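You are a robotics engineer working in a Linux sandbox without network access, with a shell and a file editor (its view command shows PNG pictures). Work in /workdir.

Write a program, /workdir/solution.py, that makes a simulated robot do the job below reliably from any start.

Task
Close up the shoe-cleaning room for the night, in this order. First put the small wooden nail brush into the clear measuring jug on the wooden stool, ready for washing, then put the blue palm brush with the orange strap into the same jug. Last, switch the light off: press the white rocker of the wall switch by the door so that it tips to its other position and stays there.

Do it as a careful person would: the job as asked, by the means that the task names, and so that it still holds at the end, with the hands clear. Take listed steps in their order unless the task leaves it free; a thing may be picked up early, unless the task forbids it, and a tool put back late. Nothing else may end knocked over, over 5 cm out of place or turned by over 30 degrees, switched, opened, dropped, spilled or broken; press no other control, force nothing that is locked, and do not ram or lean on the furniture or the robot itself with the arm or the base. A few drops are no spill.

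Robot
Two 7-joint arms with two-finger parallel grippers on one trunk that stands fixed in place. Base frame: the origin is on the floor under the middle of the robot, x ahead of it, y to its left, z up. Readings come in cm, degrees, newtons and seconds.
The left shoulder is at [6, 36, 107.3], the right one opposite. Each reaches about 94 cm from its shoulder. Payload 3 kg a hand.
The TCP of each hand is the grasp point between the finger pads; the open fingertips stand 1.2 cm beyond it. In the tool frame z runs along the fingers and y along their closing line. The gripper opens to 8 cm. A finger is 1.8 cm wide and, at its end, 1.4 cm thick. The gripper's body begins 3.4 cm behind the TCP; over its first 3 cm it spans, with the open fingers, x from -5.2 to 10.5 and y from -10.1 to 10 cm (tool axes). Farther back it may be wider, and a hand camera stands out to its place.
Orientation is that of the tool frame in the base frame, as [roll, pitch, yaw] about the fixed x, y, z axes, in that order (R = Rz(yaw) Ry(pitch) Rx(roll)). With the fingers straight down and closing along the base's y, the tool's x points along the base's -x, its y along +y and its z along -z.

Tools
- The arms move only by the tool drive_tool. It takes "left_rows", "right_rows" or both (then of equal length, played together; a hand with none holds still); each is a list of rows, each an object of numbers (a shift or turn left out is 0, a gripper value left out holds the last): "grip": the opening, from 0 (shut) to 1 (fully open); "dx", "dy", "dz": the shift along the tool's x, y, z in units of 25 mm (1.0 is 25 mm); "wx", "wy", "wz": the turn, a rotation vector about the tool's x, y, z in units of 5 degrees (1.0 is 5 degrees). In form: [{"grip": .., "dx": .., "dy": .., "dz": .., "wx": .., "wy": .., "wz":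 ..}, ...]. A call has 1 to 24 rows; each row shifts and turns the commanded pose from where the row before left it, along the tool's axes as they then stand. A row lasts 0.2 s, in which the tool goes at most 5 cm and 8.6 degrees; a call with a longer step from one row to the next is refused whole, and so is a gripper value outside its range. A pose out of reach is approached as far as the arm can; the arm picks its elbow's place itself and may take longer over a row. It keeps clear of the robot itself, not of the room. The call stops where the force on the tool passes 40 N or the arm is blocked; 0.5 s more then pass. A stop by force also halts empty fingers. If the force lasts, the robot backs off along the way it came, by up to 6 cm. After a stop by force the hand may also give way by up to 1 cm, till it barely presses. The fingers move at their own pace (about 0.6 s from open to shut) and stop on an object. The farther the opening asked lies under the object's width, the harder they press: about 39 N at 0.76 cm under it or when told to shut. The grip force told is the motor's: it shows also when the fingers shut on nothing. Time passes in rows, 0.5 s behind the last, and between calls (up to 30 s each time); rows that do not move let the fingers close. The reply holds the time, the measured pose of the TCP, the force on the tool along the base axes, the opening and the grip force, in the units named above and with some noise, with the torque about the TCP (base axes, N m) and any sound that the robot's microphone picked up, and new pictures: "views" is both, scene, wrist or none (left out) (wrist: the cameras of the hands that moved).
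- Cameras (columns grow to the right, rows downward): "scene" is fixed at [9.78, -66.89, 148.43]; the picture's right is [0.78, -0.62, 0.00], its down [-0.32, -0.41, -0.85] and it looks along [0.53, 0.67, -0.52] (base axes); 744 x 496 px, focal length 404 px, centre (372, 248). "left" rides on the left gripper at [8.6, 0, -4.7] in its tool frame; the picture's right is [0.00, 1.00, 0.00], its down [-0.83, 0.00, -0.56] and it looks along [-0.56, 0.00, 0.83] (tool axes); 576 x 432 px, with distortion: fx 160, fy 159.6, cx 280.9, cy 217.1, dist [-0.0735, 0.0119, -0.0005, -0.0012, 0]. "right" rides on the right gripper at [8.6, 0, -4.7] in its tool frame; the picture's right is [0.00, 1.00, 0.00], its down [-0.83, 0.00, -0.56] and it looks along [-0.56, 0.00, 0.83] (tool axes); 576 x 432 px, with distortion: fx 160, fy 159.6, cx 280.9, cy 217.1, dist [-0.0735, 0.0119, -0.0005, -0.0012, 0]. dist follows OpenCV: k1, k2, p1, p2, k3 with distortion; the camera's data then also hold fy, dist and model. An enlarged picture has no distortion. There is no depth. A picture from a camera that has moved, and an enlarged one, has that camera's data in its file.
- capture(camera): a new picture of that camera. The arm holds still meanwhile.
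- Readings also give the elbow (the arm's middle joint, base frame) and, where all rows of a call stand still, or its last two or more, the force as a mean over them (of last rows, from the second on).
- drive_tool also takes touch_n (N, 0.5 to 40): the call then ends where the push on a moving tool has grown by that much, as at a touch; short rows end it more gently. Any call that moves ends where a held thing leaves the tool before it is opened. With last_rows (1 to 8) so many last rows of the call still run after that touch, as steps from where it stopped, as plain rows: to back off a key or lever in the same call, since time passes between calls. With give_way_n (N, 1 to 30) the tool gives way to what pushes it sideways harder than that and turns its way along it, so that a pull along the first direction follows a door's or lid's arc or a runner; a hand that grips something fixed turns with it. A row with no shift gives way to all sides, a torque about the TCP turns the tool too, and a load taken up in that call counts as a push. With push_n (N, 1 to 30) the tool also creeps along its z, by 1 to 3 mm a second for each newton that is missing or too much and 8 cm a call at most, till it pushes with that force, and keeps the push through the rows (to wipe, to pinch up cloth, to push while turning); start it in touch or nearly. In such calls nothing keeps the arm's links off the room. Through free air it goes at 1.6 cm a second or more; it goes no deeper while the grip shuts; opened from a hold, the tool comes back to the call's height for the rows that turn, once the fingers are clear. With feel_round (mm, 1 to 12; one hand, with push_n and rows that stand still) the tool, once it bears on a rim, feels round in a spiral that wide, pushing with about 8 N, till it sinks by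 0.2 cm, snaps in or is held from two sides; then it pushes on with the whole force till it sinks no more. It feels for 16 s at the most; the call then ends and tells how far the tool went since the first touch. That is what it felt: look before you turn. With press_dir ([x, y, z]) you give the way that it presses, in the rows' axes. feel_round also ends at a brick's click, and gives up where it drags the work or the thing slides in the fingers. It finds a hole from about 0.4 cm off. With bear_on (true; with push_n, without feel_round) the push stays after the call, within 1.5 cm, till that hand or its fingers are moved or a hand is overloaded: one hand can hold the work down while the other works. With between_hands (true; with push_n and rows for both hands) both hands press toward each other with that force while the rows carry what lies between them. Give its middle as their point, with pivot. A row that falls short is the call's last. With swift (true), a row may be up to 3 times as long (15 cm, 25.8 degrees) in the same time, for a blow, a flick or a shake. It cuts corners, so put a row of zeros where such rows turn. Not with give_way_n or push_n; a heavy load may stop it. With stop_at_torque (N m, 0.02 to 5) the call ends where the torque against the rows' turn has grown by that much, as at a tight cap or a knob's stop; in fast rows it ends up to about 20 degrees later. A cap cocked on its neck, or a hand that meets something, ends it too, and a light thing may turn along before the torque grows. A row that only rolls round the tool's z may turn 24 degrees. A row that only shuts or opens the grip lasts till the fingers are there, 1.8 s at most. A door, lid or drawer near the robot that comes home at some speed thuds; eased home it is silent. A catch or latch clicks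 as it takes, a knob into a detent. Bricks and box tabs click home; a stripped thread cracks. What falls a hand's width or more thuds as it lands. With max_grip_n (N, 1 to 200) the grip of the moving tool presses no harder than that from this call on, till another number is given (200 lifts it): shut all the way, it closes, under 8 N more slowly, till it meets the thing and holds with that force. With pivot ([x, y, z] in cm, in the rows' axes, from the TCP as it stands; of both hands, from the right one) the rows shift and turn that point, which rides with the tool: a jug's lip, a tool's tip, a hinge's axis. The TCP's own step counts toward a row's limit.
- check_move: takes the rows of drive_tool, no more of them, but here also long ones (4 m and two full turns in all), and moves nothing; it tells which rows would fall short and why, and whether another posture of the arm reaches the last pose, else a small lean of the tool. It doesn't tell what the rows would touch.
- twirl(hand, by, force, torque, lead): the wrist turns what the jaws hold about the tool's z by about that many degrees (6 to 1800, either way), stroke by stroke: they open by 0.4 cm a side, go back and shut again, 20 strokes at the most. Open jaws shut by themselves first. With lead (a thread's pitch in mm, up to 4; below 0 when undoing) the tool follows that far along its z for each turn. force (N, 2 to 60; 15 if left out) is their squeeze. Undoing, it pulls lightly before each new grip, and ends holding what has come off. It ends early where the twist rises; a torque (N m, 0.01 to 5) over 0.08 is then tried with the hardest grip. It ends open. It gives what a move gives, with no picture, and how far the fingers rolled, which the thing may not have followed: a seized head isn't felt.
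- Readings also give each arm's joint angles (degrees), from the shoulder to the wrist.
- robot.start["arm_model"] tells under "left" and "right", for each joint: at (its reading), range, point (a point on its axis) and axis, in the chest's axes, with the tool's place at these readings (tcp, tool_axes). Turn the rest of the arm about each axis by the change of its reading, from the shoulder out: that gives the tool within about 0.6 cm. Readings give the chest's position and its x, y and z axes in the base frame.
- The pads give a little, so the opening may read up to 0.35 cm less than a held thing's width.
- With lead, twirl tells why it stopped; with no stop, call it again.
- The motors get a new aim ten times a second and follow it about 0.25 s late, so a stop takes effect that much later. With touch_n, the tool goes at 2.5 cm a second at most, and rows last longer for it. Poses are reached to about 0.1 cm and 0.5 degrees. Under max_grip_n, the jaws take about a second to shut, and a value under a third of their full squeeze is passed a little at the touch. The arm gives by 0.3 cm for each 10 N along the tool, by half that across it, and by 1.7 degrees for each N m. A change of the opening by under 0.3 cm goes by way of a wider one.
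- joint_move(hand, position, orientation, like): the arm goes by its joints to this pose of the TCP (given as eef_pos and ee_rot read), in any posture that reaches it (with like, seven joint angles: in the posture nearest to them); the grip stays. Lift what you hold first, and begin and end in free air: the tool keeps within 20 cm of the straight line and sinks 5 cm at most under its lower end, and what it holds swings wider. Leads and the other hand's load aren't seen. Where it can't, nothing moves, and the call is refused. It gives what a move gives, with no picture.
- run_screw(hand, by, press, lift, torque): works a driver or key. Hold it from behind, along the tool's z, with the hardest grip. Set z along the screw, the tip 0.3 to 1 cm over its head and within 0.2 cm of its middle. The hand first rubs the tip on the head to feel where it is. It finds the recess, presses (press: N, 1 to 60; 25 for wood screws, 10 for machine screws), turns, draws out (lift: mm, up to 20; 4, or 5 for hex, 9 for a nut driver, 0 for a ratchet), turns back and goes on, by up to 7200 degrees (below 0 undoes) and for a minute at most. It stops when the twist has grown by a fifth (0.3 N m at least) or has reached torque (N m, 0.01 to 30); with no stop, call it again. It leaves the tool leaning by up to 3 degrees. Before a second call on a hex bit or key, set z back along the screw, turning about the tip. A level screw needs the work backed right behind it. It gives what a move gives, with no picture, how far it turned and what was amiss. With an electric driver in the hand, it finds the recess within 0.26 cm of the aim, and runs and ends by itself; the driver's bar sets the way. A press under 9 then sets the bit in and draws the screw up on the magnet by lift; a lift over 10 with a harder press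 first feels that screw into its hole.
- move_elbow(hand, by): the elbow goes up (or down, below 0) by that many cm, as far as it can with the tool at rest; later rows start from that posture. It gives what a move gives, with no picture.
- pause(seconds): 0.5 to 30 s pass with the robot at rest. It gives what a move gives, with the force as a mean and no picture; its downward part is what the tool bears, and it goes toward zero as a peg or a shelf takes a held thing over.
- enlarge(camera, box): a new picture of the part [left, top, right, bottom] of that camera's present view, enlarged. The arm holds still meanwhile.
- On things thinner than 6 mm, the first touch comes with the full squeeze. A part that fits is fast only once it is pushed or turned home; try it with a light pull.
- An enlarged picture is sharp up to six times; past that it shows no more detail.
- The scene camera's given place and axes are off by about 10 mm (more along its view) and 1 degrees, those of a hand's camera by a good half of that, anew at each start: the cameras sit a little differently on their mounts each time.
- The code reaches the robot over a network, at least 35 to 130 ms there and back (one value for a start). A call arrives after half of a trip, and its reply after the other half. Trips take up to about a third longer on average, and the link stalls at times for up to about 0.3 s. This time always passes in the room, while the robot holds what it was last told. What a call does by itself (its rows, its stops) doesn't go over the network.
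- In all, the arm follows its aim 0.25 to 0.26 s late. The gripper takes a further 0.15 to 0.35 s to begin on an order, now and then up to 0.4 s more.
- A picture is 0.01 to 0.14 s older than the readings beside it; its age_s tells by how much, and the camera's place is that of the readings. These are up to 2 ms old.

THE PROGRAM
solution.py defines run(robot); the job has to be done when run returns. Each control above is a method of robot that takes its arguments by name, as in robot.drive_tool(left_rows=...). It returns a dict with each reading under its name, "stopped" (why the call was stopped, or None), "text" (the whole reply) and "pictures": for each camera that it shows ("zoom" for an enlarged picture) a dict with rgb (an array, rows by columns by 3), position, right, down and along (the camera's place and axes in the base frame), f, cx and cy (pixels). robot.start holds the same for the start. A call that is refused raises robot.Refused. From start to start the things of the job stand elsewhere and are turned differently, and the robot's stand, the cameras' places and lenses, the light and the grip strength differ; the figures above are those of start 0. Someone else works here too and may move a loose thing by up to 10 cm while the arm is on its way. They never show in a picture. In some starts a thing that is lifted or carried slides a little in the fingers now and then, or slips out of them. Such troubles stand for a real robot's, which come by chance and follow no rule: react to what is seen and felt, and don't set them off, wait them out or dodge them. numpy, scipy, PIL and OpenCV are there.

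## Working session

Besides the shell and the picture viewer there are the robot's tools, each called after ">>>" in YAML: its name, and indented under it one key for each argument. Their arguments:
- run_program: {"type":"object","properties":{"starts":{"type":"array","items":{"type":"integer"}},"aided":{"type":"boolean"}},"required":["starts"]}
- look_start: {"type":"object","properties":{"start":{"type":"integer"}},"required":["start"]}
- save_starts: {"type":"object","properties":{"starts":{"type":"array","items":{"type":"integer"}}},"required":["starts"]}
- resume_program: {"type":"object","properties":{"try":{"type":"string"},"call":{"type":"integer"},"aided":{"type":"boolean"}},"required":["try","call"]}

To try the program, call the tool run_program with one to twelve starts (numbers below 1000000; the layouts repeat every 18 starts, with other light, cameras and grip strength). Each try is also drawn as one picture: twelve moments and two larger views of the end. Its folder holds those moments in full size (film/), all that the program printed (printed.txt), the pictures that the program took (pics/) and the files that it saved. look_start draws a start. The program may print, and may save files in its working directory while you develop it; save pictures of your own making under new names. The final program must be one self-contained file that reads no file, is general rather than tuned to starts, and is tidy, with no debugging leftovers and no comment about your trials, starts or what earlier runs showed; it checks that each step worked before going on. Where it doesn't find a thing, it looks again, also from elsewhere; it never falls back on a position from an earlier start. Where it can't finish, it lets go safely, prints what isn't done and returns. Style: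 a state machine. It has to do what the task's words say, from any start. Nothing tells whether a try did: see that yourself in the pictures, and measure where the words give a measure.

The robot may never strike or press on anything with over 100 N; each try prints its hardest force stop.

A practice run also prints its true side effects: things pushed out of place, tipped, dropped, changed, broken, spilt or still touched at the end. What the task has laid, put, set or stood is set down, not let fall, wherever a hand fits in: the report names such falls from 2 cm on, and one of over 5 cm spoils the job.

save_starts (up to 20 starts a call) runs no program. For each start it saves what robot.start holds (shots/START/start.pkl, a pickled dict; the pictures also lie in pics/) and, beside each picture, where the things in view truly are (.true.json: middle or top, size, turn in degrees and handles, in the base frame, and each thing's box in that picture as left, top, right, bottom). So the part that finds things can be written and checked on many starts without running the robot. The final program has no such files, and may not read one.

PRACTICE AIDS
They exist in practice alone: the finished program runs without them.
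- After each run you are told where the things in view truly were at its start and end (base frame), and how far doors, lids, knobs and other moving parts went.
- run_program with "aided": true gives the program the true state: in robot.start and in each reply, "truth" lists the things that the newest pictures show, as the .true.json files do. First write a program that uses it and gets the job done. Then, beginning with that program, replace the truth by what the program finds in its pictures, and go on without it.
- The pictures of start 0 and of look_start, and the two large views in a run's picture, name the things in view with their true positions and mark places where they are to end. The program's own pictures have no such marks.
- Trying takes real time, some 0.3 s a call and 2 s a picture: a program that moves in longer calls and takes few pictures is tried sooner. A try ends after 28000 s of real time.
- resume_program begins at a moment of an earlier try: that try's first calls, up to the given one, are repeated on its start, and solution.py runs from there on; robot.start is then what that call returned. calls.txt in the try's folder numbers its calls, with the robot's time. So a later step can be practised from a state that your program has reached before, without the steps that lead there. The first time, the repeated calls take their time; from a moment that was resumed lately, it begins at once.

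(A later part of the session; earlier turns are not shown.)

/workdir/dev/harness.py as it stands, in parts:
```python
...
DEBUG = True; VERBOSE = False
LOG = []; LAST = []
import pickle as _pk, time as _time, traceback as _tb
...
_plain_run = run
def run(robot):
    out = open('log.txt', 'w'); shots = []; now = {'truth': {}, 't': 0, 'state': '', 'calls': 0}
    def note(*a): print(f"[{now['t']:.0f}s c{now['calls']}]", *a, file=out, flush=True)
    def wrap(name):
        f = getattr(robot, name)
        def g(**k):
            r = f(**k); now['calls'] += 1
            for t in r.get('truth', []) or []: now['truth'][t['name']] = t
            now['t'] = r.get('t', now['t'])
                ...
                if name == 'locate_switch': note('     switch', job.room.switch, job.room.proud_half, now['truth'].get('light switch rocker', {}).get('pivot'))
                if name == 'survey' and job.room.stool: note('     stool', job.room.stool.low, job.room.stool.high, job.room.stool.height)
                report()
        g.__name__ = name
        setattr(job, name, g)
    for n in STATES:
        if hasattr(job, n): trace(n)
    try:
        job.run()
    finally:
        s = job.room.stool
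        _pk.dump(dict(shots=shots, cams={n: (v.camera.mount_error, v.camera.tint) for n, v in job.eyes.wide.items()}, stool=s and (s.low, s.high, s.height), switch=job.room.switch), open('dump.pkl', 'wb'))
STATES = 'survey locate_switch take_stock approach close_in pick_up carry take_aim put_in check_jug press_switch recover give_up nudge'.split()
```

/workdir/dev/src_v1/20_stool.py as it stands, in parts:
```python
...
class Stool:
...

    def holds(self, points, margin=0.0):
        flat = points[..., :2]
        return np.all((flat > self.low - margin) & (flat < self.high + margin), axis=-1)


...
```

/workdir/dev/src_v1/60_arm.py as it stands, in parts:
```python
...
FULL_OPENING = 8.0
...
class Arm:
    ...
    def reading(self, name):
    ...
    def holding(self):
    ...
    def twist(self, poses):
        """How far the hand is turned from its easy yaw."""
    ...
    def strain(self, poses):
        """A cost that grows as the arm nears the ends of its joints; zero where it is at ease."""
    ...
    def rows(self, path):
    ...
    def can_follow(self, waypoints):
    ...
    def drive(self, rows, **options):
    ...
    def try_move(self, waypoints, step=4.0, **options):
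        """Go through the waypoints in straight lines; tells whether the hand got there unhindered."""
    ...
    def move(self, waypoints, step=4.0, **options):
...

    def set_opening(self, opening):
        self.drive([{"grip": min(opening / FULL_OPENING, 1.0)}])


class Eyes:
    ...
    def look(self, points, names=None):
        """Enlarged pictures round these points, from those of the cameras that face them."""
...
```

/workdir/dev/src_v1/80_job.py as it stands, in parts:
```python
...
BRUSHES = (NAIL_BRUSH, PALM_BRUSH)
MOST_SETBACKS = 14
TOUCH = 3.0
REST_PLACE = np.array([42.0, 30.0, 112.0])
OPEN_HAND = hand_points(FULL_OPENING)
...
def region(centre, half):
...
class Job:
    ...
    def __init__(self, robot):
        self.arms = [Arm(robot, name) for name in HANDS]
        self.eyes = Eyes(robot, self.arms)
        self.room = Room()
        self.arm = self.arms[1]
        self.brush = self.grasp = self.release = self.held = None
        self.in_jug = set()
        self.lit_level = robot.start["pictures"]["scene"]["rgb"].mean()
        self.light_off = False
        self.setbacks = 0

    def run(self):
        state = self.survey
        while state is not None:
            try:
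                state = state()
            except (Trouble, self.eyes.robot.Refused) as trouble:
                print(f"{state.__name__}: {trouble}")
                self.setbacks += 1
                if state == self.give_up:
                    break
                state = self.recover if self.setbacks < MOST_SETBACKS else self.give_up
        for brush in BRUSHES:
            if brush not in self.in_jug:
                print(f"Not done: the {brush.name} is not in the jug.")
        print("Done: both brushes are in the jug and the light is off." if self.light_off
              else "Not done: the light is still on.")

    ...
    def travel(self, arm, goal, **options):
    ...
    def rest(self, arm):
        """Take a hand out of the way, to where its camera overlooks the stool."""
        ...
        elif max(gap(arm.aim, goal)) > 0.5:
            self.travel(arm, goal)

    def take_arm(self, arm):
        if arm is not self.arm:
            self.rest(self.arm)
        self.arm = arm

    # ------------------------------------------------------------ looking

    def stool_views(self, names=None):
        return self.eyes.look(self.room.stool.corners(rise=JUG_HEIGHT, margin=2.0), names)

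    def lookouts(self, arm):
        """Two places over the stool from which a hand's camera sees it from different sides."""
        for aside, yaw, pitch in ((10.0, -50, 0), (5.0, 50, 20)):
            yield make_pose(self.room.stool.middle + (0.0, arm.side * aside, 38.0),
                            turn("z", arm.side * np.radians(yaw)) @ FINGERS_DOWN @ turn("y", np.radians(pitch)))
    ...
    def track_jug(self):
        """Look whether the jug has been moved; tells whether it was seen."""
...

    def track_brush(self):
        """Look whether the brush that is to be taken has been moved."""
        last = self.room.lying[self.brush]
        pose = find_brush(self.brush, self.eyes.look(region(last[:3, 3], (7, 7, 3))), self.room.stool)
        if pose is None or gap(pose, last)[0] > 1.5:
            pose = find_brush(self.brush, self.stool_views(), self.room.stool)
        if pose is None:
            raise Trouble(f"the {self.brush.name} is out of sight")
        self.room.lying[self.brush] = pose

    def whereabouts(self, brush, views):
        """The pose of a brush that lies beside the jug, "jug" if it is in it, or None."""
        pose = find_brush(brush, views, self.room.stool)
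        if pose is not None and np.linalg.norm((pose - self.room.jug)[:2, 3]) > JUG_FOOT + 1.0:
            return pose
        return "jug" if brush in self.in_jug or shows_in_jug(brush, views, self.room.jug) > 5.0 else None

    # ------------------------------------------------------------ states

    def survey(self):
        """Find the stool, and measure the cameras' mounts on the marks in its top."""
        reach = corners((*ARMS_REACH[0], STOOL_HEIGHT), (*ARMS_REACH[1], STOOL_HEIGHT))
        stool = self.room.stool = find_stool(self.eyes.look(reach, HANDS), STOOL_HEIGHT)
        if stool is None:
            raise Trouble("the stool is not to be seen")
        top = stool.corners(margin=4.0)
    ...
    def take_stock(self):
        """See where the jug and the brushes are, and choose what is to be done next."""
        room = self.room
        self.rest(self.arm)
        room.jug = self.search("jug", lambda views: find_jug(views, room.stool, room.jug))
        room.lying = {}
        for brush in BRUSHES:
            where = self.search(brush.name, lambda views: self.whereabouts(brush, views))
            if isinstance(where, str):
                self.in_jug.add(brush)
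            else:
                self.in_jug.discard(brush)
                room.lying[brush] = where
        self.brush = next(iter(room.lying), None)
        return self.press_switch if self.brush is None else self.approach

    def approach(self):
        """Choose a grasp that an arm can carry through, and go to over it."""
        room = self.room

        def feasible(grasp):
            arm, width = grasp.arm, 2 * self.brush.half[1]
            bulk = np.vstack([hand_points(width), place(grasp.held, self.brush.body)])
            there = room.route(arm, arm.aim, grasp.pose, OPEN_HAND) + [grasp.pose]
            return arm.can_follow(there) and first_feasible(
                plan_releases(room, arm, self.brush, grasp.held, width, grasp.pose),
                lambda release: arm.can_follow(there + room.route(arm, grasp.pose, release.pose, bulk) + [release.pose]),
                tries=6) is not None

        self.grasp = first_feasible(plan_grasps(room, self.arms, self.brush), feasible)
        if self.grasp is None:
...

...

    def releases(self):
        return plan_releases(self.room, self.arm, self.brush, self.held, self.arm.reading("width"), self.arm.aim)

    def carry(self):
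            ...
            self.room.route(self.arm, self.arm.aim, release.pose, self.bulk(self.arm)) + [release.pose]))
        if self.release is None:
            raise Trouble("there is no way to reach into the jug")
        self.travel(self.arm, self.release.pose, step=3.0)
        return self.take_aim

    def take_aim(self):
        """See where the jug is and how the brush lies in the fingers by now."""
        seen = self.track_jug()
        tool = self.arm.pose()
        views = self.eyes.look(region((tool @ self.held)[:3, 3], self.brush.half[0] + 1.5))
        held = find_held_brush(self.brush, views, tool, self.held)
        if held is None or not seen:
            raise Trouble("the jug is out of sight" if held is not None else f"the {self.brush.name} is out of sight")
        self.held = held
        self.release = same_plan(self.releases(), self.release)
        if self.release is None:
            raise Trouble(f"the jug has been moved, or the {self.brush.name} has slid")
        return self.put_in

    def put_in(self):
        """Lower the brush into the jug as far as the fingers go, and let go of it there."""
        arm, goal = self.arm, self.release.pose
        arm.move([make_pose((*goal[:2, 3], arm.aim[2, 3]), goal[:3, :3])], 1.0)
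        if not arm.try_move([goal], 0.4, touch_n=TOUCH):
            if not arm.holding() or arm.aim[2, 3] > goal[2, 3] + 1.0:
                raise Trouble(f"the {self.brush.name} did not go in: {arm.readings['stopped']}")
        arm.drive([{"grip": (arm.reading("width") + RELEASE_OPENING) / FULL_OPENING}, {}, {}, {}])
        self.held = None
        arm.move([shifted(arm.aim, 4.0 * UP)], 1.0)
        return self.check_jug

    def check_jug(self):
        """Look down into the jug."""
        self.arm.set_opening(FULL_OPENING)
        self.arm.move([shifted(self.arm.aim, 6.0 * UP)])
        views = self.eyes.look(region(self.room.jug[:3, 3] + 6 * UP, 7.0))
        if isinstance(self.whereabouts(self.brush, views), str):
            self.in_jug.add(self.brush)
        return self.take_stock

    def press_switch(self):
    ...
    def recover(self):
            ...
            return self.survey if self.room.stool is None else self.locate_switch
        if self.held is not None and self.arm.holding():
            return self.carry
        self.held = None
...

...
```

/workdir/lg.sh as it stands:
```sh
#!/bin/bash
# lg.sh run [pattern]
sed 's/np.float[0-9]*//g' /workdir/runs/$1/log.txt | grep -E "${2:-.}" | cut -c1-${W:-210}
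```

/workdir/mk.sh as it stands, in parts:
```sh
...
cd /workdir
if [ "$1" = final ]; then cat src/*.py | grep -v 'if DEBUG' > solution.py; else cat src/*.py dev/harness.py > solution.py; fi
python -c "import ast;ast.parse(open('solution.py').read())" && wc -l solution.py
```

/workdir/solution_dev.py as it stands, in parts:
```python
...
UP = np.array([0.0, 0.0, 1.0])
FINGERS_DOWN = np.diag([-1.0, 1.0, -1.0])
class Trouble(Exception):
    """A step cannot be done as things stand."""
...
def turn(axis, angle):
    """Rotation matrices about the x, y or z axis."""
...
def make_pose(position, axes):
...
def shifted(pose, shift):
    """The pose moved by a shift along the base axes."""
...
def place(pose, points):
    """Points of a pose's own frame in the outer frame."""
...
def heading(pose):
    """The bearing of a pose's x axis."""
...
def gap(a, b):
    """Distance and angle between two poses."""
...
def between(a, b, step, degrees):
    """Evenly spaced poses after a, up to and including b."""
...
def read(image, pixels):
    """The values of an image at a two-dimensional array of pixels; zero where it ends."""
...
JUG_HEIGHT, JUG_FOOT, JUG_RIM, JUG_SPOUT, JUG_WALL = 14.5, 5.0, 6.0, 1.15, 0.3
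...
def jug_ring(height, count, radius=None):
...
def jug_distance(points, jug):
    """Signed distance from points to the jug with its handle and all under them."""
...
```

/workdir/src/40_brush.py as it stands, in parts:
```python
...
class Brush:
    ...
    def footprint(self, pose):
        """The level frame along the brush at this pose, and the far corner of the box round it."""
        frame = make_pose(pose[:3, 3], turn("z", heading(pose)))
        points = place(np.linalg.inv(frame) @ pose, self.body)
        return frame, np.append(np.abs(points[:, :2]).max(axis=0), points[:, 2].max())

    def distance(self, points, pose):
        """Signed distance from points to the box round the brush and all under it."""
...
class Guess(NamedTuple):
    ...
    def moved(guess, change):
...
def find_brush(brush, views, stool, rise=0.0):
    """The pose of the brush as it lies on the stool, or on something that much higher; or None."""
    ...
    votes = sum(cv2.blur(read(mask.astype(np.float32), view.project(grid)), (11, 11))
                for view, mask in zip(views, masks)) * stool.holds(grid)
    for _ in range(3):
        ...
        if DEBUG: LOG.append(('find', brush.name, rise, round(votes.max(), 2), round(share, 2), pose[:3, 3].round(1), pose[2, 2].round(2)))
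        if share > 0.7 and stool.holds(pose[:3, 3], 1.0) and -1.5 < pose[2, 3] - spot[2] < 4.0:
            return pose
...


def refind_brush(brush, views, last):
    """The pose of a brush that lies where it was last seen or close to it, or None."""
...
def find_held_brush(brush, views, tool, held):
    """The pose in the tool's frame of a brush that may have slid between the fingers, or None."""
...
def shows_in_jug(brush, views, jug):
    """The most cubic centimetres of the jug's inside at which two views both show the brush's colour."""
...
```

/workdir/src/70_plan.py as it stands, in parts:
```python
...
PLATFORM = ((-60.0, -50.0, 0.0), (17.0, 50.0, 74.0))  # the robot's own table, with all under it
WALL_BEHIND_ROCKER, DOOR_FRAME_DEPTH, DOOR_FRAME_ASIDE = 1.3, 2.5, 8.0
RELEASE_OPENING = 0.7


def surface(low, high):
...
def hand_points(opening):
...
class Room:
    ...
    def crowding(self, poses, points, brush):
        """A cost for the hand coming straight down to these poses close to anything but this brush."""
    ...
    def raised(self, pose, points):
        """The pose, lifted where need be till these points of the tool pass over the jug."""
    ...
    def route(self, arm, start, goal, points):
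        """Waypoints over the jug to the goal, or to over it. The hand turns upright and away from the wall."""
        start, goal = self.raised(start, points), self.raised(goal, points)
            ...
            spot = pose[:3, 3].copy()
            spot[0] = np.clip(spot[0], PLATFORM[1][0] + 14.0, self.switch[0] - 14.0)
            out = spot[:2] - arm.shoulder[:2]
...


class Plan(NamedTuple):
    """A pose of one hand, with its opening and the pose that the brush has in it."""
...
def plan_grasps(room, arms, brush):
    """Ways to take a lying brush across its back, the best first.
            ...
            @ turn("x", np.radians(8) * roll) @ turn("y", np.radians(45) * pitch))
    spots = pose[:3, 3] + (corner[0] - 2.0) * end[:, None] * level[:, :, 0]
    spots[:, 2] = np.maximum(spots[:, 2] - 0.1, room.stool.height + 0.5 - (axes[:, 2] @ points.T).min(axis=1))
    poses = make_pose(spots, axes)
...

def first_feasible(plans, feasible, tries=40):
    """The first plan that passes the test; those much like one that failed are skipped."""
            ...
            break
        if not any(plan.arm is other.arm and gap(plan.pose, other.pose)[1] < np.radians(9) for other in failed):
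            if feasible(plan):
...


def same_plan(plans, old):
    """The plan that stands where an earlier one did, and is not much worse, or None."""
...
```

```bash
cd /workdir; python - <<'EOF'
p='src/40_brush.py'; s=open(p).read()
s=s.replace('''        """The level frame along the brush at this pose, and the far corner of the box round it."""
        frame = make_pose(pose[:3, 3], turn("z", heading(pose)))
        points = place(np.linalg.inv(frame) @ pose, self.body)
        return frame, np.append(np.abs(points[:, :2]).max(axis=0), points[:, 2].max())
''','''        """The level frame in the middle of the box round the brush at this pose, and the box's far corner."""
        axes = turn("z", heading(pose))
        points = place(pose, self.body) @ axes
        low, high = points.min(axis=0), points.max(axis=0)
        return make_pose(axes @ (low + high) / 2, axes), (high - low) / 2
''')
open(p,'w').write(s)

p='src/20_stool.py'; s=open(p).read()
s=s.replace('''    def holds(self, points, margin=0.0):
        flat = points[..., :2]
        return np.all((flat > self.low - margin) & (flat < self.high + margin), axis=-1)
''','''    def inset(self, points):
        """How far inside its edges these points lie, seen from above."""
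        return np.minimum(points[..., :2] - self.low, self.high - points[..., :2]).min(axis=-1)
''')
open(p,'w').write(s)
p='src/40_brush.py'; s=open(p).read()
s=s.replace("* stool.holds(grid)","* (stool.inset(grid) > 0)").replace("stool.holds(pose[:3, 3], 1.0)","stool.inset(pose[:3, 3]) > -1.0")
open(p,'w').write(s)

p='src/70_plan.py'; s=open(p).read()
s=s.replace('''RELEASE_OPENING = 0.7
''','''RELEASE_OPENING = 0.7
DRAG_LENGTH = 7.0
''')
s=s.replace('''        """Waypoints over the jug to the goal, or to over it. The hand turns upright and away from the wall."""''',
'''        """Waypoints over the jug to the goal, or to over it. The hand turns upright, well over the stool."""''')
s=s.replace('''            spot[0] = np.clip(spot[0], PLATFORM''','''            spot[:2] = np.clip(spot[:2], self.stool.low + 9.0, self.stool.high - 9.0)
            spot[0] = np.clip(spot[0], PLATFORM''')
s=s.replace('''    spots = pose[:3, 3] + (corner[0] - 2.0) * end[:, None] * level[:, :, 0]
    spots[:, 2] = np.maximum(spots[:, 2] - 0.1, room''','''    spots = frame[:3, 3] + (corner[0] - 2.0) * end[:, None] * level[:, :, 0]
    spots[:, 2] = np.maximum(pose[2, 3] - 0.1, room''')
a=s.index('def first_feasible(')
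s=s[:a]+'''def way_out(room, brush):
    """The shift that takes a lying brush to the most open place without running it into anything."""
    def free(points):
        return np.min([jug_distance(points, room.jug)] + [
            other.distance(points, pose) for other, pose in room.lying.items() if other is not brush], axis=0)

    pose = room.lying[brush]
    body = place(pose, brush.body)
    shifts = jug_ring(0.0, 24, DRAG_LENGTH)
    tightest = np.min([free(body + share * shifts[:, None]).min(axis=1) for share in np.linspace(0.2, 1, 5)], axis=0)
    ends = pose[:3, 3] + shifts
    squeeze = np.maximum(min(free(body).min(), 0.5) - tightest, 0)
    return shifts[np.argmax(np.minimum(free(ends), room.stool.inset(ends)) - 10 * squeeze)]


def plan_drags(room, arms, brush, shift):
    """Ways to set the shut fingers on top of a lying brush and draw it along, the best first."""
    frame, corner = brush.footprint(room.lying[brush])
    points = hand_points(0.0)
    yaw, pitch, along, across = np.transpose(list(itertools.product(
        np.radians(range(0, 360, 15)), np.linspace(-1, 1, 5), (-1, 0, 1), (-1, 0, 1))))
    axes = frame[:3, :3] @ turn("z", yaw) @ FINGERS_DOWN @ turn("y", np.radians(30) * pitch)
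    tips = np.column_stack([-0.9 * np.sign(axes[:, 2, 0].round(3)), 0 * yaw, 1.2 + 0 * yaw])
    spots = place(frame, np.column_stack([0.35 * along, 0.3 * across, 1 + 0 * yaw]) * corner)
    poses = make_pose(spots - np.einsum("nij,nj->ni", axes, tips), axes)
    ends = shifted(poses, shift)
    cost = (pitch ** 2 + 2 * along ** 2 + 2 * across ** 2
            + np.maximum(room.crowding(poses, points, brush), room.crowding(ends, points, brush)))
    plans = []
    for arm in arms:
        total = cost + np.maximum(arm.strain(poses), arm.strain(ends)) + np.abs(arm.twist(poses)) / 10
        plans += [Plan(total[k], arm, poses[k], 0.0, None) for k in np.flatnonzero(total < 40)]
    return sorted(plans, key=lambda plan: plan.cost)


def alike(plan, other):
    return plan.arm is other.arm and gap(plan.pose, other.pose)[1] < np.radians(9)


'''+s[a:]
s=s.replace('''        if not any(plan.arm is other.arm and gap(plan.pose, other.pose)[1] < np.radians(9) for other in failed):''','''        if not any(alike(plan, other) for other in failed):''')
open(p,'w').write(s)

p='src/80_job.py'; s=open(p).read()
s=s.replace('''MOST_SETBACKS = 14
TOUCH = 3.0
''','''MOST_SETBACKS, MOST_STEPS = 14, 160
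TOUCH, DRAG_PUSH = 3.0, 4.0
''')
a=s.index('        self.in_jug = set()'); b=s.index('        for brush in BRUSHES:\n            if brush not in self.in_jug')
s=s[:a]+'''        self.in_jug = set()
        self.balked = []  # grasps that the arm could not carry through
        self.lit_level = robot.start["pictures"]["scene"]["rgb"].mean()
        self.light_off = False

    def run(self):
        state, steps, setbacks = self.survey, 0, 0
        while state is not None:
            steps += 1
            if steps > MOST_STEPS or setbacks > MOST_SETBACKS:
                state = self.give_up
            try:
                state = state()
            except (Trouble, self.eyes.robot.Refused) as trouble:
                print(f"{state.__name__}: {trouble}")
                setbacks += 1
                state = None if state == self.give_up else self.recover
'''+s[b:]

a=s.index('    def track_brush(self):'); b=s.index('    # ------------------------------------------------------------ states')
s=s[:a]+'''    def track_brush(self):
        """Look whether the brush that is to be taken has been moved."""
        last = self.room.lying[self.brush]
        pose = refind_brush(self.brush, self.eyes.look(region(last[:3, 3], (7, 7, 3))), last)
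        if pose is None:
            pose = find_brush(self.brush, self.stool_views(), self.room.stool)
        if pose is None:
            raise Trouble(f"the {self.brush.name} is out of sight")
        self.room.lying[self.brush] = pose

    def whereabouts(self, brush, views):
        """The pose of a brush that lies beside the jug or on its rim, IN_JUG, or None."""
        stool, jug = self.room.stool, self.room.jug
        pose = find_brush(brush, views, stool)
        if pose is not None and np.linalg.norm((pose - jug)[:2, 3]) > JUG_FOOT + 1.0:
            return pose
        pose = find_brush(brush, views, stool, JUG_HEIGHT)
        if pose is not None and jug_distance(pose[:3, 3], jug) < 4.0:
            return pose
        return IN_JUG if brush in self.in_jug or shows_in_jug(brush, views, jug) > 5.0 else None

'''+s[b:]
s=s.replace('''REST_PLACE =''','''IN_JUG = "in the jug"
REST_PLACE =''')
s=s.replace("if isinstance(where, str):","if where is IN_JUG:").replace("if isinstance(self.whereabouts(self.brush, views), str):","if self.whereabouts(self.brush, views) is IN_JUG:")

a=s.index('        self.grasp = first_feasible(plan_grasps('); b=s.index('    def releases(self):')
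s=s[:a]+'''        grasps = sorted(plan_grasps(room, self.arms, self.brush),
                        key=lambda grasp: grasp.cost + 4.0 * sum(alike(grasp, other) for other in self.balked))
        self.grasp = first_feasible(grasps, feasible)
        if self.grasp is None:
            return self.drag_clear
        self.take_arm(self.grasp.arm)
        self.arm.move([room.raised(self.arm.aim, OPEN_HAND)])
        self.arm.set_opening(self.grasp.opening)
        self.travel(self.arm, self.grasp.pose)
        return self.close_in

    def drag_clear(self):
        """Press lightly on a brush that the fingers cannot get round, and draw it to where there is room."""
        room = self.room
        shift = way_out(room, self.brush)
        drag = first_feasible(plan_drags(room, self.arms, self.brush, shift), lambda drag: drag.arm.can_follow(
            room.route(drag.arm, drag.arm.aim, drag.pose, OPEN_HAND) + [drag.pose, shifted(drag.pose, shift)]))
        if drag is None:
            raise Trouble(f"there is no way to get at the {self.brush.name}")
        self.take_arm(drag.arm)
        arm, jug, pose = self.arm, room.jug, room.lying[self.brush]
        self.travel(arm, drag.pose)
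        arm.set_opening(0.0)
        self.track_jug()
        self.track_brush()
        if max(gap(room.jug, jug)[0], gap(room.lying[self.brush], pose)[0]) > 0.8:
            return self.approach
        arm.move([shifted(drag.pose, 1.0 * UP)], 1.0, touch_n=TOUCH)
        if arm.try_move([shifted(drag.pose, -1.0 * UP)], 0.1, touch_n=TOUCH / 2):
            raise Trouble(f"the fingers did not meet the {self.brush.name}")
        arm.wipe(shift, DRAG_PUSH)
        return self.take_stock

    def close_in(self):
        """Come down round the brush in two stages, looking before each whether all is still in place."""
        for rise, step in ((3.5, 1.0), (0.0, 0.4)):
            self.track_jug()
            self.track_brush()
            grasp = same_plan(plan_grasps(self.room, [self.arm], self.brush), self.grasp)
            if grasp is None:
                return self.approach
            self.grasp = grasp
            above = make_pose((*grasp.pose[:2, 3], self.arm.aim[2, 3]), grasp.pose[:3, :3])
            if not self.arm.try_move([above, shifted(grasp.pose, rise * UP)], step, touch_n=TOUCH):
                self.balked.append(grasp)
                raise Trouble(f"the fingers did not get round the {self.brush.name}: {self.arm.readings['stopped']}")
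        return self.pick_up

    def pick_up(self):
        """Shut the fingers and lift the brush a little."""
        self.arm.set_opening(0.0)
        if self.arm.holding():
            self.held = self.grasp.held
            del self.room.lying[self.brush]
            self.arm.move([shifted(self.arm.aim, 3.0 * UP)], 1.0)
        if not self.arm.holding():
            raise Trouble(f"the {self.brush.name} is not in the fingers")
        return self.carry

'''+s[b:]

a=s.index('        if self.release is None:\n            raise Trouble("there is no way to reach'); b=s.index('    def check_jug(self):')
s=s[:a]+'''        if self.release is None:
            return self.put_back
        self.travel(self.arm, self.release.pose, step=3.0)
        return self.take_aim

    def take_aim(self):
        """See where the jug is and how the brush lies in the fingers by now."""
        if not self.track_jug():
            for pose in self.lookouts(self.arm):
                self.travel(self.arm, pose, step=3.0)
                if self.track_jug():
                    return self.carry
            return self.put_back
        tool = self.arm.pose()
        views = self.eyes.look(region((tool @ self.held)[:3, 3], self.brush.half[0] + 1.5))
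        held = find_held_brush(self.brush, views, tool, self.held)
        if held is None:
            return self.put_back
        self.held = held
        self.release = same_plan(self.releases(), self.release)
        return self.carry if self.release is None else self.put_in

    def put_in(self):
        """Lower the brush into the jug as far as the fingers go, and let go of it there."""
        arm, goal, jug = self.arm, self.release.pose, self.room.jug
        arm.move([make_pose((*goal[:2, 3], arm.aim[2, 3]), goal[:3, :3])], 1.0)
        if not arm.try_move([goal], 0.4, touch_n=TOUCH) and arm.aim[2, 3] > goal[2, 3] + 1.0:
            raise Trouble(f"the {self.brush.name} did not go in: {arm.readings['stopped']}")
        if self.track_jug() and gap(self.room.jug, jug)[0] > 1.5:
            return self.carry
        self.let_go()
        arm.move([shifted(arm.aim, 4.0 * UP)], 1.0)
        return self.check_jug

    def put_back(self):
        """Set the brush down where it was taken, to take it afresh."""
        self.set_down()
        self.balked.append(self.grasp)
        raise Trouble(f"the {self.brush.name} could not be brought into the jug as it was held")

'''+s[b:]

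a=s.index('        if self.held is not None and self.arm.holding():\n            return self.carry'); b=s.index('def run(robot)')
s=s[:a]+'''        self.arm.drive([{}])
        if self.held is not None and self.arm.holding():
            return self.carry
        self.let_go()
        return self.take_stock

    def give_up(self):
        """Set down what is held, and draw the hands back."""
        if self.held is not None and self.arm.holding():
            self.set_down()
        self.let_go()
        for arm in self.arms:
            self.rest(arm)
        return None


'''+s[b:]
s=s.replace('''    # ------------------------------------------------------------ looking
''','''    def let_go(self):
        """Open the fingers by no more than it takes to free them."""
        if self.arm.reading("grip_force") > 5.0:
            opening = min(self.arm.reading("width") + RELEASE_OPENING, FULL_OPENING)
            self.arm.drive([{"grip": opening / FULL_OPENING}, {}, {}, {}])
        self.held = None

    def set_down(self):
        self.travel(self.arm, self.grasp.pose, step=3.0)
        self.arm.try_move([shifted(self.grasp.pose, -0.3 * UP)], 0.4, touch_n=TOUCH)
        self.let_go()

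    # ------------------------------------------------------------ looking
''')
open(p,'w').write(s)

p='src/60_arm.py'; s=open(p).read()
s=s.replace('''    def set_opening(self, opening):''','''    def wipe(self, shift, push):
        """Move sideways while pressing down with that force."""
        self.drive(self.rows(between(self.aim, shifted(self.aim, shift), 0.4, 7.0)),
                   push_n=push, press_dir=(-UP @ self.aim[:3, :3]).tolist())
        self.aim = self.pose()

    def set_opening(self, opening):''')
open(p,'w').write(s)
p='dev/harness.py'; s=open(p).read()
s=s.replace("give_up nudge'","give_up drag_clear put_back'")
s=s.replace("    try:\n        job.run()","    if HOOK: HOOK(job, now, note, robot)\n    try:\n        job.run()")
s=s.replace("LOG = []; LAST = []","LOG = []; LAST = []; HOOK = None")
open(p,'w').write(s)
EOF
sed -i 's#cat src/\*.py dev/harness.py >#cat src/*.py dev/harness.py $2 >#' mk.sh
cat > dev/x_drag.py <<'EOF'


def HOOK(job, now, note, robot):
    import builtins
    plain = job.approach; todo = [(0, 0), (0, 90), (1, 0), (1, 90)]
    g = globals(); way = g['way_out']
    def approach():
        if not todo: return None
        k, a = todo.pop(0); job.brush = BRUSHES[k]; pose = job.room.lying[job.brush]
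        best = way(job.room, job.brush); d = turn('z', heading(pose) + np.radians(a))[:, 0] * DRAG_LENGTH
        d = d if d @ best > 0 else -d
        g['way_out'] = lambda room, brush: d
        note('EXP drag', job.brush.name, a, d, 'from', pose[:3, 3], np.degrees(heading(pose)))
        return job.drag_clear
    job.approach = approach
EOF
./mk.sh dev dev/x_drag.py; grep -n "holds" src/*.py dev/*.py | head; python dev/t_plan.py | cut -c1-170
```

```text
1505 solution.py
src/40_brush.py:75:    Each row holds a normal, an offset and how far off the plane may be.
src/80_job.py:55:        """The points of a hand and of what it holds, in the tool's frame."""
dev/t_jugavg.py:15:            bg=d['stool'].holds(v.on_plane(uv,50),-1)&v.inside(uv,3)
0 nail r cost 3.9 off [ 2.8 -0.   0.7] tilt 30 skew -0 roll 0 twist 39 strain 0.0 jug 2.0 wall 18.4 | rel -2.7 z 13.5 low 7.1 tilt 10 cl 0.92 0.74 st 0.0 t 0.6 0.1
0 palm l cost 4.9 off [-0.   0.   0.5] tilt 15 skew -0 roll 0 twist 40 strain 0.0 jug 22.9 wall 9.2 | rel 2.1 z 14.5 low 12.3 tilt 20 cl 1.48 0.75 st 1.4 t 0.3 0.1
1 nail r cost 0.9 off [-0.   0.   0.7] tilt 0 skew -0 roll 0 twist 70 strain 0.0 jug 4.5 wall 22.1 | rel -1.1 z 12.0 low 9.6 tilt 0 cl 0.74 0.81 st 0.0 t 0.4 0.1
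1 palm r cost 0.9 off [0.  0.  0.3] tilt 0 skew -0 roll 0 twist 5 strain 0.0 jug 29.0 wall 10.7 | rel -1.0 z 13.8 low 12.0 tilt 0 cl 1.45 0.70 st 0.0 t 0.4 0.1
2 nail l cost 0.9 off [ 0.  -0.   0.7] tilt 0 skew -0 roll 0 twist -81 strain 0.0 jug 11.1 wall 15.0 | rel -1.1 z 12.0 low 9.6 tilt nan cl 0.74 0.81 st 0.0 t 0.4 0.1
2 palm l cost 0.8 off [0.  0.  0.3] tilt 0 skew 0 roll 0 twist 66 strain 0.0 jug 19.4 wall 10.1 | rel -1.1 z 13.8 low 12.0 tilt 0 cl 1.45 0.70 st 0.0 t 0.3 0.1
3 nail r cost 1.7 off [0.  0.  0.7] tilt 0 skew -0 roll 0 twist 27 strain 0.0 jug 23.8 wall 19.0 | rel 0.5 z 12.8 low 9.6 tilt 10 cl 0.72 0.83 st 0.5 t 0.4 0.1
3 palm r cost 1.9 off [0.  0.  0.5] tilt 15 skew -0 roll 0 twist 32 strain 0.0 jug 3.9 wall 21.8 | rel -0.6 z 14.2 low 10.9 tilt 10 cl 1.50 0.75 st 0.2 t 0.3 0.1
4 nail r cost 0.8 off [ 0.  -0.   0.7] tilt 0 skew -0 roll 0 twist -54 strain 0.0 jug 15.9 wall 19.6 | rel -1.1 z 12.0 low 9.6 tilt 0 cl 0.74 0.81 st 0.0 t 0.4 0.1
4 palm r cost 0.8 off [0.  0.  0.3] tilt 0 skew -0 roll 0 twist 12 strain 0.0 jug 7.4 wall 5.1 | rel -1.1 z 13.8 low 12.0 tilt 0 cl 1.45 0.70 st 0.0 t 0.3 0.1
5 nail r cost 0.7 off [ 0.  -0.   0.7] tilt 0 skew -0 roll 0 twist 4 strain 0.0 jug 20.8 wall 15.1 | rel -1.1 z 12.0 low 9.6 tilt 0 cl 0.74 0.81 st 0.0 t 0.4 0.1
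5 palm l cost 0.8 off [ 0.  -0.   0.3] tilt 0 skew -0 roll 0 twist -67 strain 0.0 jug 11.3 wall 5.6 | rel -1.1 z 13.8 low 12.0 tilt 0 cl 1.45 0.70 st 0.0 t 0.3 0.1
6 nail r cost 0.9 off [0.  0.  0.7] tilt 0 skew -0 roll 0 twist 75 strain 0.0 jug 8.1 wall 18.7 | rel -1.1 z 12.0 low 9.6 tilt 0 cl 0.74 0.81 st 0.0 t 0.4 0.1
6 palm l cost 0.9 off [-0.   0.   0.3] tilt 0 skew -0 roll 0 twist -42 strain 0.0 jug 12.8 wall 8.4 | rel -1.1 z 13.8 low 12.0 tilt 0 cl 1.45 0.70 st 0.0 t 0.4 0.1
7 nail r cost 5.1 off [0.  0.  0.7] tilt 15 skew -0 roll 0 twist -26 strain 0.0 jug 13.6 wall 3.3 | rel 4.0 z 14.5 low 11.7 tilt 20 cl 0.90 0.75 st 2.9 t 0.4 0.1
7 palm l cost 11.1 off [2.1 0.  0.6] tilt 30 skew 20 roll 0 twist 1 strain 0.8 jug 7.6 wall 0.9 | rel -0.9 z 16.2 low 11.6 tilt 0 cl 1.31 0.71 st 0.2 t 0.3 0.1
8 nail r cost 0.9 off [0.  0.  0.7] tilt 0 skew -0 roll 0 twist 71 strain 0.0 jug 9.9 wall 21.3 | rel -1.1 z 12.0 low 9.6 tilt nan cl 0.74 0.81 st 0.0 t 0.4 0.1
8 palm l cost 0.8 off [0.  0.  0.3] tilt 0 skew -0 roll 0 twist -8 strain 0.0 jug 7.6 wall 12.3 | rel -1.1 z 13.8 low 12.0 tilt 0 cl 1.45 0.70 st 0.0 t 0.4 0.1
9 nail r cost 0.8 off [ 0.  -0.   0.7] tilt 0 skew 0 roll 0 twist -79 strain 0.0 jug 31.2 wall 17.9 | rel -1.1 z 12.0 low 9.6 tilt 0 cl 0.74 0.81 st 0.0 t 0.5 0.1
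9 palm r cost 1.4 off [1.1 0.  0.5] tilt 15 skew 0 roll 0 twist 22 strain 0.0 jug 2.9 wall 4.5 | rel -1.7 z 13.8 low 10.0 tilt 10 cl 1.20 0.69 st 0.0 t 0.3 0.1
10 nail r cost 0.9 off [0.  0.  0.7] tilt 0 skew -0 roll 0 twist 18 strain 0.0 jug 20.5 wall 13.6 | rel -0.6 z 12.0 low 9.6 tilt nan cl 0.74 0.81 st 0.5 t 0.4 0.1
10 palm l cost 1.0 off [0.  0.  0.5] tilt 15 skew -0 roll 0 twist -72 strain 0.0 jug 3.6 wall 16.1 | rel -1.7 z 13.8 low 10.9 tilt nan cl 1.43 0.69 st 0.0 t 0.3 0.1
11 nail r cost 0.8 off [-0.  -0.   0.7] tilt 0 skew -0 roll 0 twist 51 strain 0.0 jug 7.5 wall 18.2 | rel -1.1 z 12.0 low 9.6 tilt 0 cl 0.74 0.81 st 0.0 t 0.4 0.1
11 palm r cost 2.1 off [-0.  -0.   0.3] tilt 0 skew -10 roll 0 twist -54 strain 0.0 jug 2.3 wall 2.8 | rel -1.1 z 13.8 low 12.0 tilt 0 cl 1.45 0.70 st 0.0 t 0.3 0.1
12 nail r cost 4.3 off [0.  0.  0.7] tilt 8 skew -0 roll 8 twist -3 strain 0.0 jug 10.6 wall 1.5 | rel -1.0 z 12.0 low 9.4 tilt 0 cl 0.72 0.76 st 0.0 t 0.4 0.1
12 palm r cost 3.7 off [-0.   0.   0.3] tilt 0 skew 20 roll 0 twist 45 strain 0.0 jug 2.7 wall 2.6 | rel -1.2 z 13.8 low 12.0 tilt 0 cl 1.45 0.70 st 0.0 t 0.3 0.1
13 nail r cost 0.9 off [0.  0.  0.7] tilt 15 skew -0 roll 0 twist -64 strain 0.0 jug 11.7 wall 11.8 | rel -1.4 z 12.8 low 8.7 tilt 10 cl 0.79 0.77 st 0.0 t 0.4 0.1
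13 palm l cost 0.9 off [ 0.  -0.   0.3] tilt 0 skew 0 roll 0 twist 58 strain 0.0 jug 5.4 wall 6.6 | rel -1.2 z 13.8 low 12.0 tilt 0 cl 1.45 0.70 st 0.0 t 0.3 0.1
14 nail r cost 0.8 off [ 0.  -0.   0.7] tilt 0 skew -0 roll 0 twist 29 strain 0.0 jug 18.3 wall 9.7 | rel -1.1 z 12.0 low 9.6 tilt 0 cl 0.74 0.81 st 0.0 t 0.4 0.1
14 palm l cost 7.3 off [2.1 0.  0.6] tilt 30 skew 20 roll 0 twist -41 strain 0.0 jug 1.7 wall 14.1 | rel -1.5 z 15.8 low 10.4 tilt 10 cl 1.10 0.72 st 0.0 t 0.4 0.1
15 nail r cost 0.8 off [-0.   0.   0.7] tilt 0 skew -0 roll 0 twist 50 strain 0.0 jug 20.4 wall 19.9 | rel -1.0 z 12.0 low 9.6 tilt 0 cl 0.74 0.81 st 0.0 t 0.4 0.1
15 palm r cost 0.9 off [0.  0.  0.3] tilt 0 skew 0 roll 0 twist -38 strain 0.0 jug 4.1 wall 3.5 | rel -1.1 z 13.8 low 12.0 tilt 0 cl 1.45 0.70 st 0.0 t 0.3 0.1
16 nail l cost 2.0 off [-1.4  0.   0.7] tilt 15 skew -0 roll 0 twist 4 strain 0.5 jug 6.8 wall 21.7 | rel -1.1 z 13.5 low 9.7 tilt 0 cl 0.75 0.79 st 0.0 t 0.5 0.1
16 palm l cost 0.8 off [0.  0.  0.3] tilt 0 skew -0 roll 0 twist 29 strain 0.0 jug 12.4 wall 16.3 | rel -1.2 z 13.8 low 12.0 tilt 0 cl 1.45 0.70 st 0.0 t 0.3 0.1
17 nail r cost 0.8 off [ 0.  -0.   0.7] tilt 0 skew 0 roll 0 twist 19 strain 0.1 jug 12.2 wall 11.9 | rel -1.1 z 12.0 low 9.6 tilt nan cl 0.74 0.81 st 0.0 t 0.4 0.1
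17 palm r cost 1.8 off [0.  0.  0.6] tilt 30 skew -0 roll 0 twist 71 strain 0.0 jug 2.5 wall 14.1 | rel -2.0 z 14.0 low 10.3 tilt nan cl 1.50 0.74 st 0.0 t 0.3 0.1/workdir/dev/t_plan.py:27: RuntimeWarning: invalid value encountered in arccos
  print(s-18,b.name[:4],describe(room,p,b),f'| rel {q.cost:.1f} z {loc[2,3]:.1f} low {load_[:,2].min():.1f} tilt {np.degrees(np.arccos(-loc[2,2])):.0f} cl {mouth_distance(load_).min():.2f} {mouth_distance(place(loc,hand_points(q.opening))).min():.2f} st {p.arm.strain(q.pose):.1f} t {t:.1f} {t1:.1f}')
```

>>> run_program:
  starts: [1,2]
  aided: true

```text
start 1: the program ran to its end; ended at 143 s after 122 calls; force stops 1, the hardest at 40 N; side effects: none; picture: runs/012_start1/film.png
truly, at the start (base frame, cm): nail brush middle [48.0, -13.4, 51.7], turned 143.0 degrees; measuring jug middle [68.9, -15.1, 57.2], turned -5.0 degrees; blue palm brush middle [38.3, 20.3, 51.4], turned 110.0 degrees; light switch rocker middle [78.6, -20.0, 119.3], turned to 7.0 degrees (shut -7.0, open 7.0)
truly, at the end (base frame, cm): nail brush middle [46.7, -10.1, 51.7], turned 142.0 degrees; measuring jug middle [68.9, -15.1, 57.2], turned -5.0 degrees; blue palm brush middle [41.7, 16.0, 51.4], turned 107.0 degrees; light switch rocker middle [78.6, -20.0, 119.3], turned to 7.0 degrees (shut -7.0, open 7.0)
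truly, parts that move: light switch rocker turns from -7 (shut) to 7 (open) degrees: 7 at the start, 7 to 7 on the way, 7 at the end
Not done: the nail brush is not in the jug.
Not done: the palm brush is not in the jug.
Not done: the light is still on.

start 2: the program ran to its end; ended at 154 s after 125 calls; force stops 2, the hardest at 40 N; side effects: none; picture: runs/012_start2/film.png
truly, at the start (base frame, cm): nail brush middle [37.6, 3.6, 51.7], turned 8.0 degrees; measuring jug middle [64.5, -4.2, 57.2], turned -89.0 degrees; blue palm brush middle [38.1, 15.4, 51.4], turned -12.0 degrees; light switch rocker middle [88.6, -15.0, 119.3], turned to 7.0 degrees (shut -7.0, open 7.0)
truly, at the end (base frame, cm): nail brush middle [38.7, 1.0, 51.7], turned 9.0 degrees; measuring jug middle [64.5, -4.2, 57.2], turned -89.0 degrees; blue palm brush middle [43.5, 17.5, 51.4], turned -15.0 degrees; light switch rocker middle [88.6, -15.0, 119.3], turned to 7.0 degrees (shut -7.0, open 7.0)
truly, parts that move: light switch rocker turns from -7 (shut) to 7 (open) degrees: 7 at the start, 7 to 7 on the way, 7 at the end
take_stock: the right hand did not get there: stopped in row 1 (right hand): the force on the tool passed its limit at 40 N (the readings are from after the stop); the commanded pose is now the measured one
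Not done: the nail brush is not in the jug.
Not done: the palm brush is not in the jug.
Not done: the light is still on.
```

```bash
cd /workdir; for s in 1 2; do W=260 ./lg.sh 012_start$s 'EXP|!|drag_clear|TROUB|brush \['; echo; done; grep -n "push_n" runs/012_start2/calls.txt | cut -c1-200 | head
```

```text
[37s c35]      nail brush [ 48.01 -13.33  52.77] up 1.0 err [0.01 0.07] -0.0 true z 51.7 0
[37s c35]      palm brush [38.3  20.28 51.99] up 1.0 err [-0.   -0.02] -0.1 true z 51.4 0
[37s c35] EXP drag nail brush 0 [-5.59  4.21  0.  ] from [ 48.01 -13.33  52.77] 142.9815636209795
[54s c46]    ! drive_tool stopped in row 15 (right hand): the force on the tool changed by as much as was asked; the commanded pose now lies on the row's line, as far along as the tool got None {'right': ([48.04, -13.28, 54.61], 0.01)}
[58s c47] drag_clear cpu 1.6 right [42.34, -9.12, 54.62] [-179.9, -0.2, -127.2] w 0.01 q [ 33  63  -3 120 -36  -4  15] aimerr [0. 0. 0.]
[58s c47]      nail brush [ 48.   -13.38  52.72] up 1.0 err [ 2.3  -2.28] 0.9 true z 51.7 0
[58s c47]      palm brush [38.3  20.28 51.99] up 1.0 err [-0.   -0.02] -0.1 true z 51.4 0
[62s c57]      nail brush [ 45.76 -11.04  52.74] up 1.0 err [0.06 0.06] 0.2 true z 51.7 0
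[62s c57]      palm brush [38.3  20.27 51.97] up 1.0 err [-0.   -0.03] -0.2 true z 51.4 0
[62s c57] EXP drag nail brush 90 [ 4.29  5.53 -0.  ] from [ 45.76 -11.04  52.74] 142.2438119816906
[81s c68]    ! drive_tool stopped in row 14 (left hand): the force on the tool changed by as much as was asked; the commanded pose now lies on the row's line, as far along as the tool got None {'left': ([45.82, -10.98, 54.63], 0.0)}
[84s c69]    ! drive_tool stopped in row 9 (left hand): the force on the tool passed its limit at 40 N (the readings are from after the stop); the commanded pose is now the measured one None {'left': ([47.35, -8.86, 54.64], 0.0)}
[84s c69] drag_clear cpu 1.6 left [47.35, -8.86, 54.64] [-179.9, 0.1, 82.0] w 0.0 q [ 40  72   6  90 -18  19 -39] aimerr [0. 0. 0.]
[84s c69]      nail brush [ 45.72 -11.07  52.74] up 1.0 err [-0.98 -0.97] 0.2 true z 51.7 0
[84s c69]      palm brush [38.3  20.27 51.97] up 1.0 err [-0.   -0.03] -0.2 true z 51.4 0
[89s c79]      nail brush [ 46.72 -10.05  52.73] up 1.0 err [0.02 0.05] -0.7 true z 51.7 0
[89s c79]      palm brush [38.31 20.28 51.95] up 1.0 err [ 0.01 -0.02] -0.0 true z 51.4 0
[89s c79] EXP drag palm brush 0 [ 2.39 -6.58 -0.  ] from [38.31 20.28 51.95] 109.99911284717318
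[107s c89]    ! drive_tool stopped in row 16 (right hand): the force on the tool changed by as much as was asked; the commanded pose now lies on the row's line, as far along as the tool got None {'right': ([38.03, 20.12, 54.14], 0.01)}
[111s c90] drag_clear cpu 1.4 right [40.51, 13.55, 54.11] [-179.9, 0.2, -69.8] w 0.01 q [ 36  75  16  88 -44  23 -28] aimerr [0. 0. 0.]
[111s c90]      nail brush [ 46.72 -10.05  52.73] up 1.0 err [0.02 0.05] -0.7 true z 51.7 0
[111s c90]      palm brush [38.34 20.33 52.01] up 1.0 err [-1.86  4.93] 0.2 true z 51.4 0
[116s c100]      nail brush [ 46.74 -10.03  52.74] up 1.0 err [0.04 0.07] -1.0 true z 51.7 0
[116s c100]      palm brush [40.26 15.42 51.96] up 1.0 err [0.06 0.02] -0.0 true z 51.4 0
[116s c100] EXP drag palm brush 90 [ 6.58  2.39 -0.  ] from [40.26 15.42 51.96] 109.95864461560316
[133s c111]    ! drive_tool stopped in row 14 (left hand): the force on the tool changed by as much as was asked; the commanded pose now lies on the row's line, as far along as the tool got None {'left': ([40.13, 15.49, 54.13], 0.0)}
[138s c112] drag_clear cpu 1.5 left [46.71, 17.84, 53.95] [-180.0, 0.1, 110.0] w 0.0 q [ 23  64  -2 122 -12  -7 -35] aimerr [0. 0. 0.]
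[138s c112]      nail brush [ 46.74 -10.03  52.74] up 1.0 err [0.04 0.07] -1.0 true z 51.7 0
[138s c112]      palm brush [40.22 15.41 52.  ] up 1.0 err [-1.48 -0.59] 2.9 true z 51.4 0
[142s c122]      nail brush [ 46.71 -10.06  52.77] up 1.0 err [0.01 0.04] -0.8 true z 51.7 0
[142s c122]      palm brush [41.75 16.   52.  ] up 1.0 err [0.05 0.  ] -0.3 true z 51.4 0

[39s c35]      nail brush [37.63  3.55 52.56] up 1.0 err [ 0.03 -0.05] 0.8 true z 51.7 0
[39s c35]      palm brush [38.08 15.34 51.81] up 1.0 err [-0.02 -0.06] 0.6 true z 51.4 0
[39s c35] EXP drag nail brush 0 [6.92 1.07 0.  ] from [37.63  3.55 52.56] 8.787814946863099
[58s c46]    ! drive_tool stopped in row 14 (right hand): the force on the tool changed by as much as was asked; the commanded pose now lies on the row's line, as far along as the tool got None {'right': ([37.65, 3.53, 54.62], 0.02)}
[60s c47]    ! drive_tool stopped in row 6 (right hand): the force on the tool passed its limit at 40 N (the readings are from after the stop); the commanded pose is now the measured one None {'right': ([39.03, 3.72, 54.61], 1.37)}
[60s c47] drag_clear cpu 1.6 right [39.03, 3.72, 54.61] [180.0, 0.0, -81.6] w 1.37 q [ 30  68  13 106 -60  14  -5] aimerr [0. 0. 0.]
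[60s c47]      nail brush [37.61  3.57 52.59] up 1.0 err [-0.59 -0.13] 0.3 true z 51.7 0
[60s c47]      palm brush [38.08 15.34 51.81] up 1.0 err [-0.02 -0.06] 0.6 true z 51.4 0
[61s c48]    ! drive_tool stopped in row 1 (right hand): the force on the tool passed its limit at 40 N (the readings are from after the stop); the commanded pose is now the measured one None {'right': ([39.02, 3.77, 54.62], 0.07)}
[61s c48]   TROUBLE Trouble('the right hand did not get there: stopped in row 1 (right hand): the force on the tool passed its limit at 40 N (the readings are from after the stop); the commanded pose is now the measured one')
[61s c48]      nail brush [37.61  3.57 52.59] up 1.0 err [-0.69 -0.13] 0.3 true z 51.7 0
[61s c48]      palm brush [38.08 15.34 51.81] up 1.0 err [-0.02 -0.06] 0.6 true z 51.4 0
[62s c49]      nail brush [37.61  3.57 52.59] up 1.0 err [-0.69 -0.13] 0.3 true z 51.7 0
[62s c49]      palm brush [38.08 15.34 51.81] up 1.0 err [-0.02 -0.06] 0.6 true z 51.4 0
[67s c59]      nail brush [38.29  3.67 52.62] up 1.0 err [-0.01 -0.03] 1.1 true z 51.7 0
[67s c59]      palm brush [38.1  15.35 51.83] up 1.0 err [-0.   -0.05] 0.5 true z 51.4 0
[67s c59] EXP drag nail brush 90 [ 1.11 -6.91 -0.  ] from [38.29  3.67 52.62] 9.1168305537018
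[86s c70]    ! drive_tool stopped in row 14 (right hand): the force on the tool changed by as much as was asked; the commanded pose now lies on the row's line, as far along as the tool got None {'right': ([38.35, 3.67, 54.62], 0.07)}
[90s c71] drag_clear cpu 1.5 right [39.52, -3.32, 53.74] [-179.9, 0.1, -81.1] w 0.07 q [ 27  67   7 111 -70   6   0] aimerr [0. 0. 0.]
[90s c71]      nail brush [38.26  3.71 52.61] up 1.0 err [-0.44  2.71] -0.3 true z 51.7 77
[90s c71]      palm brush [38.1  15.35 51.83] up 1.0 err [-0.   -0.05] 0.5 true z 51.4 0
[96s c81]      nail brush [38.78  0.31 52.03] up 0.02 err [ 0.08 -0.69] 0.4 true z 51.7 77
[96s c81]      palm brush [38.08 15.36 51.86] up 1.0 err [-0.02 -0.04] 0.7 true z 51.4 0
[96s c81] EXP drag palm brush 0 [ 6.86 -1.38  0.  ] from [38.08 15.36 51.86] -11.348295685242771
[115s c92]    ! drive_tool stopped in row 13 (right hand): the force on the tool changed by as much as was asked; the commanded pose now lies on the row's line, as far along as the tool got None {'right': ([38.11, 15.48, 54.14], 0.07)}
[120s c93] drag_clear cpu 1.6 right [45.0, 14.19, 54.12] [179.7, -0.1, -71.3] w 0.07 q [ 26  82  28  78 -56  34 -27] aimerr [0. 0. 0.]
[120s c93]      nail brush [38.78  0.31 52.03] up 0.02 err [ 0.08 -0.69] 0.4 true z 51.7 77
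[120s c93]      palm brush [38.09 15.38 51.87] up 1.0 err [-4.41  0.78] 2.7 true z 51.4 0
[125s c103]      nail brush [38.81  0.33 52.02] up 0.01 err [ 0.11 -0.67] 0.6 true z 51.7 77
[125s c103]      palm brush [42.52 14.57 51.88] up 1.0 err [ 0.02 -0.03] 0.7 true z 51.4 0
[125s c103] EXP drag palm brush 90 [1.73 6.78 0.  ] from [42.52 14.57 51.88] -14.266387176805347
[143s c114]    ! drive_tool stopped in row 10 (left hand): the force on the tool changed by as much as was asked; the commanded pose now lies on the row's line, as far along as the tool got None {'left': ([42.49, 14.77, 54.12], 0.01)}
[148s c115] drag_clear cpu 1.6 left [44.19, 21.6, 53.84] [179.9, -0.1, 105.6] w 0.01 q [ 22  64  -4 128 -16 -12 -38] aimerr [0. 0. 0.]
[148s c115]      nail brush [38.81  0.33 52.02] up 0.01 err [ 0.11 -0.67] 0.6 true z 51.7 77
[148s c115]      palm brush [42.51 14.53 51.94] up 1.0 err [-0.99 -2.97] 0.7 true z 51.4 0
[152s c125]      nail brush [38.81  0.3  52.04] up 0.02 err [ 0.11 -0.7 ] 0.3 true z 51.7 77
[152s c125]      palm brush [43.49 17.5  51.88] up 1.0 err [-0.01 -0.  ] 0.5 true z 51.4 0
```

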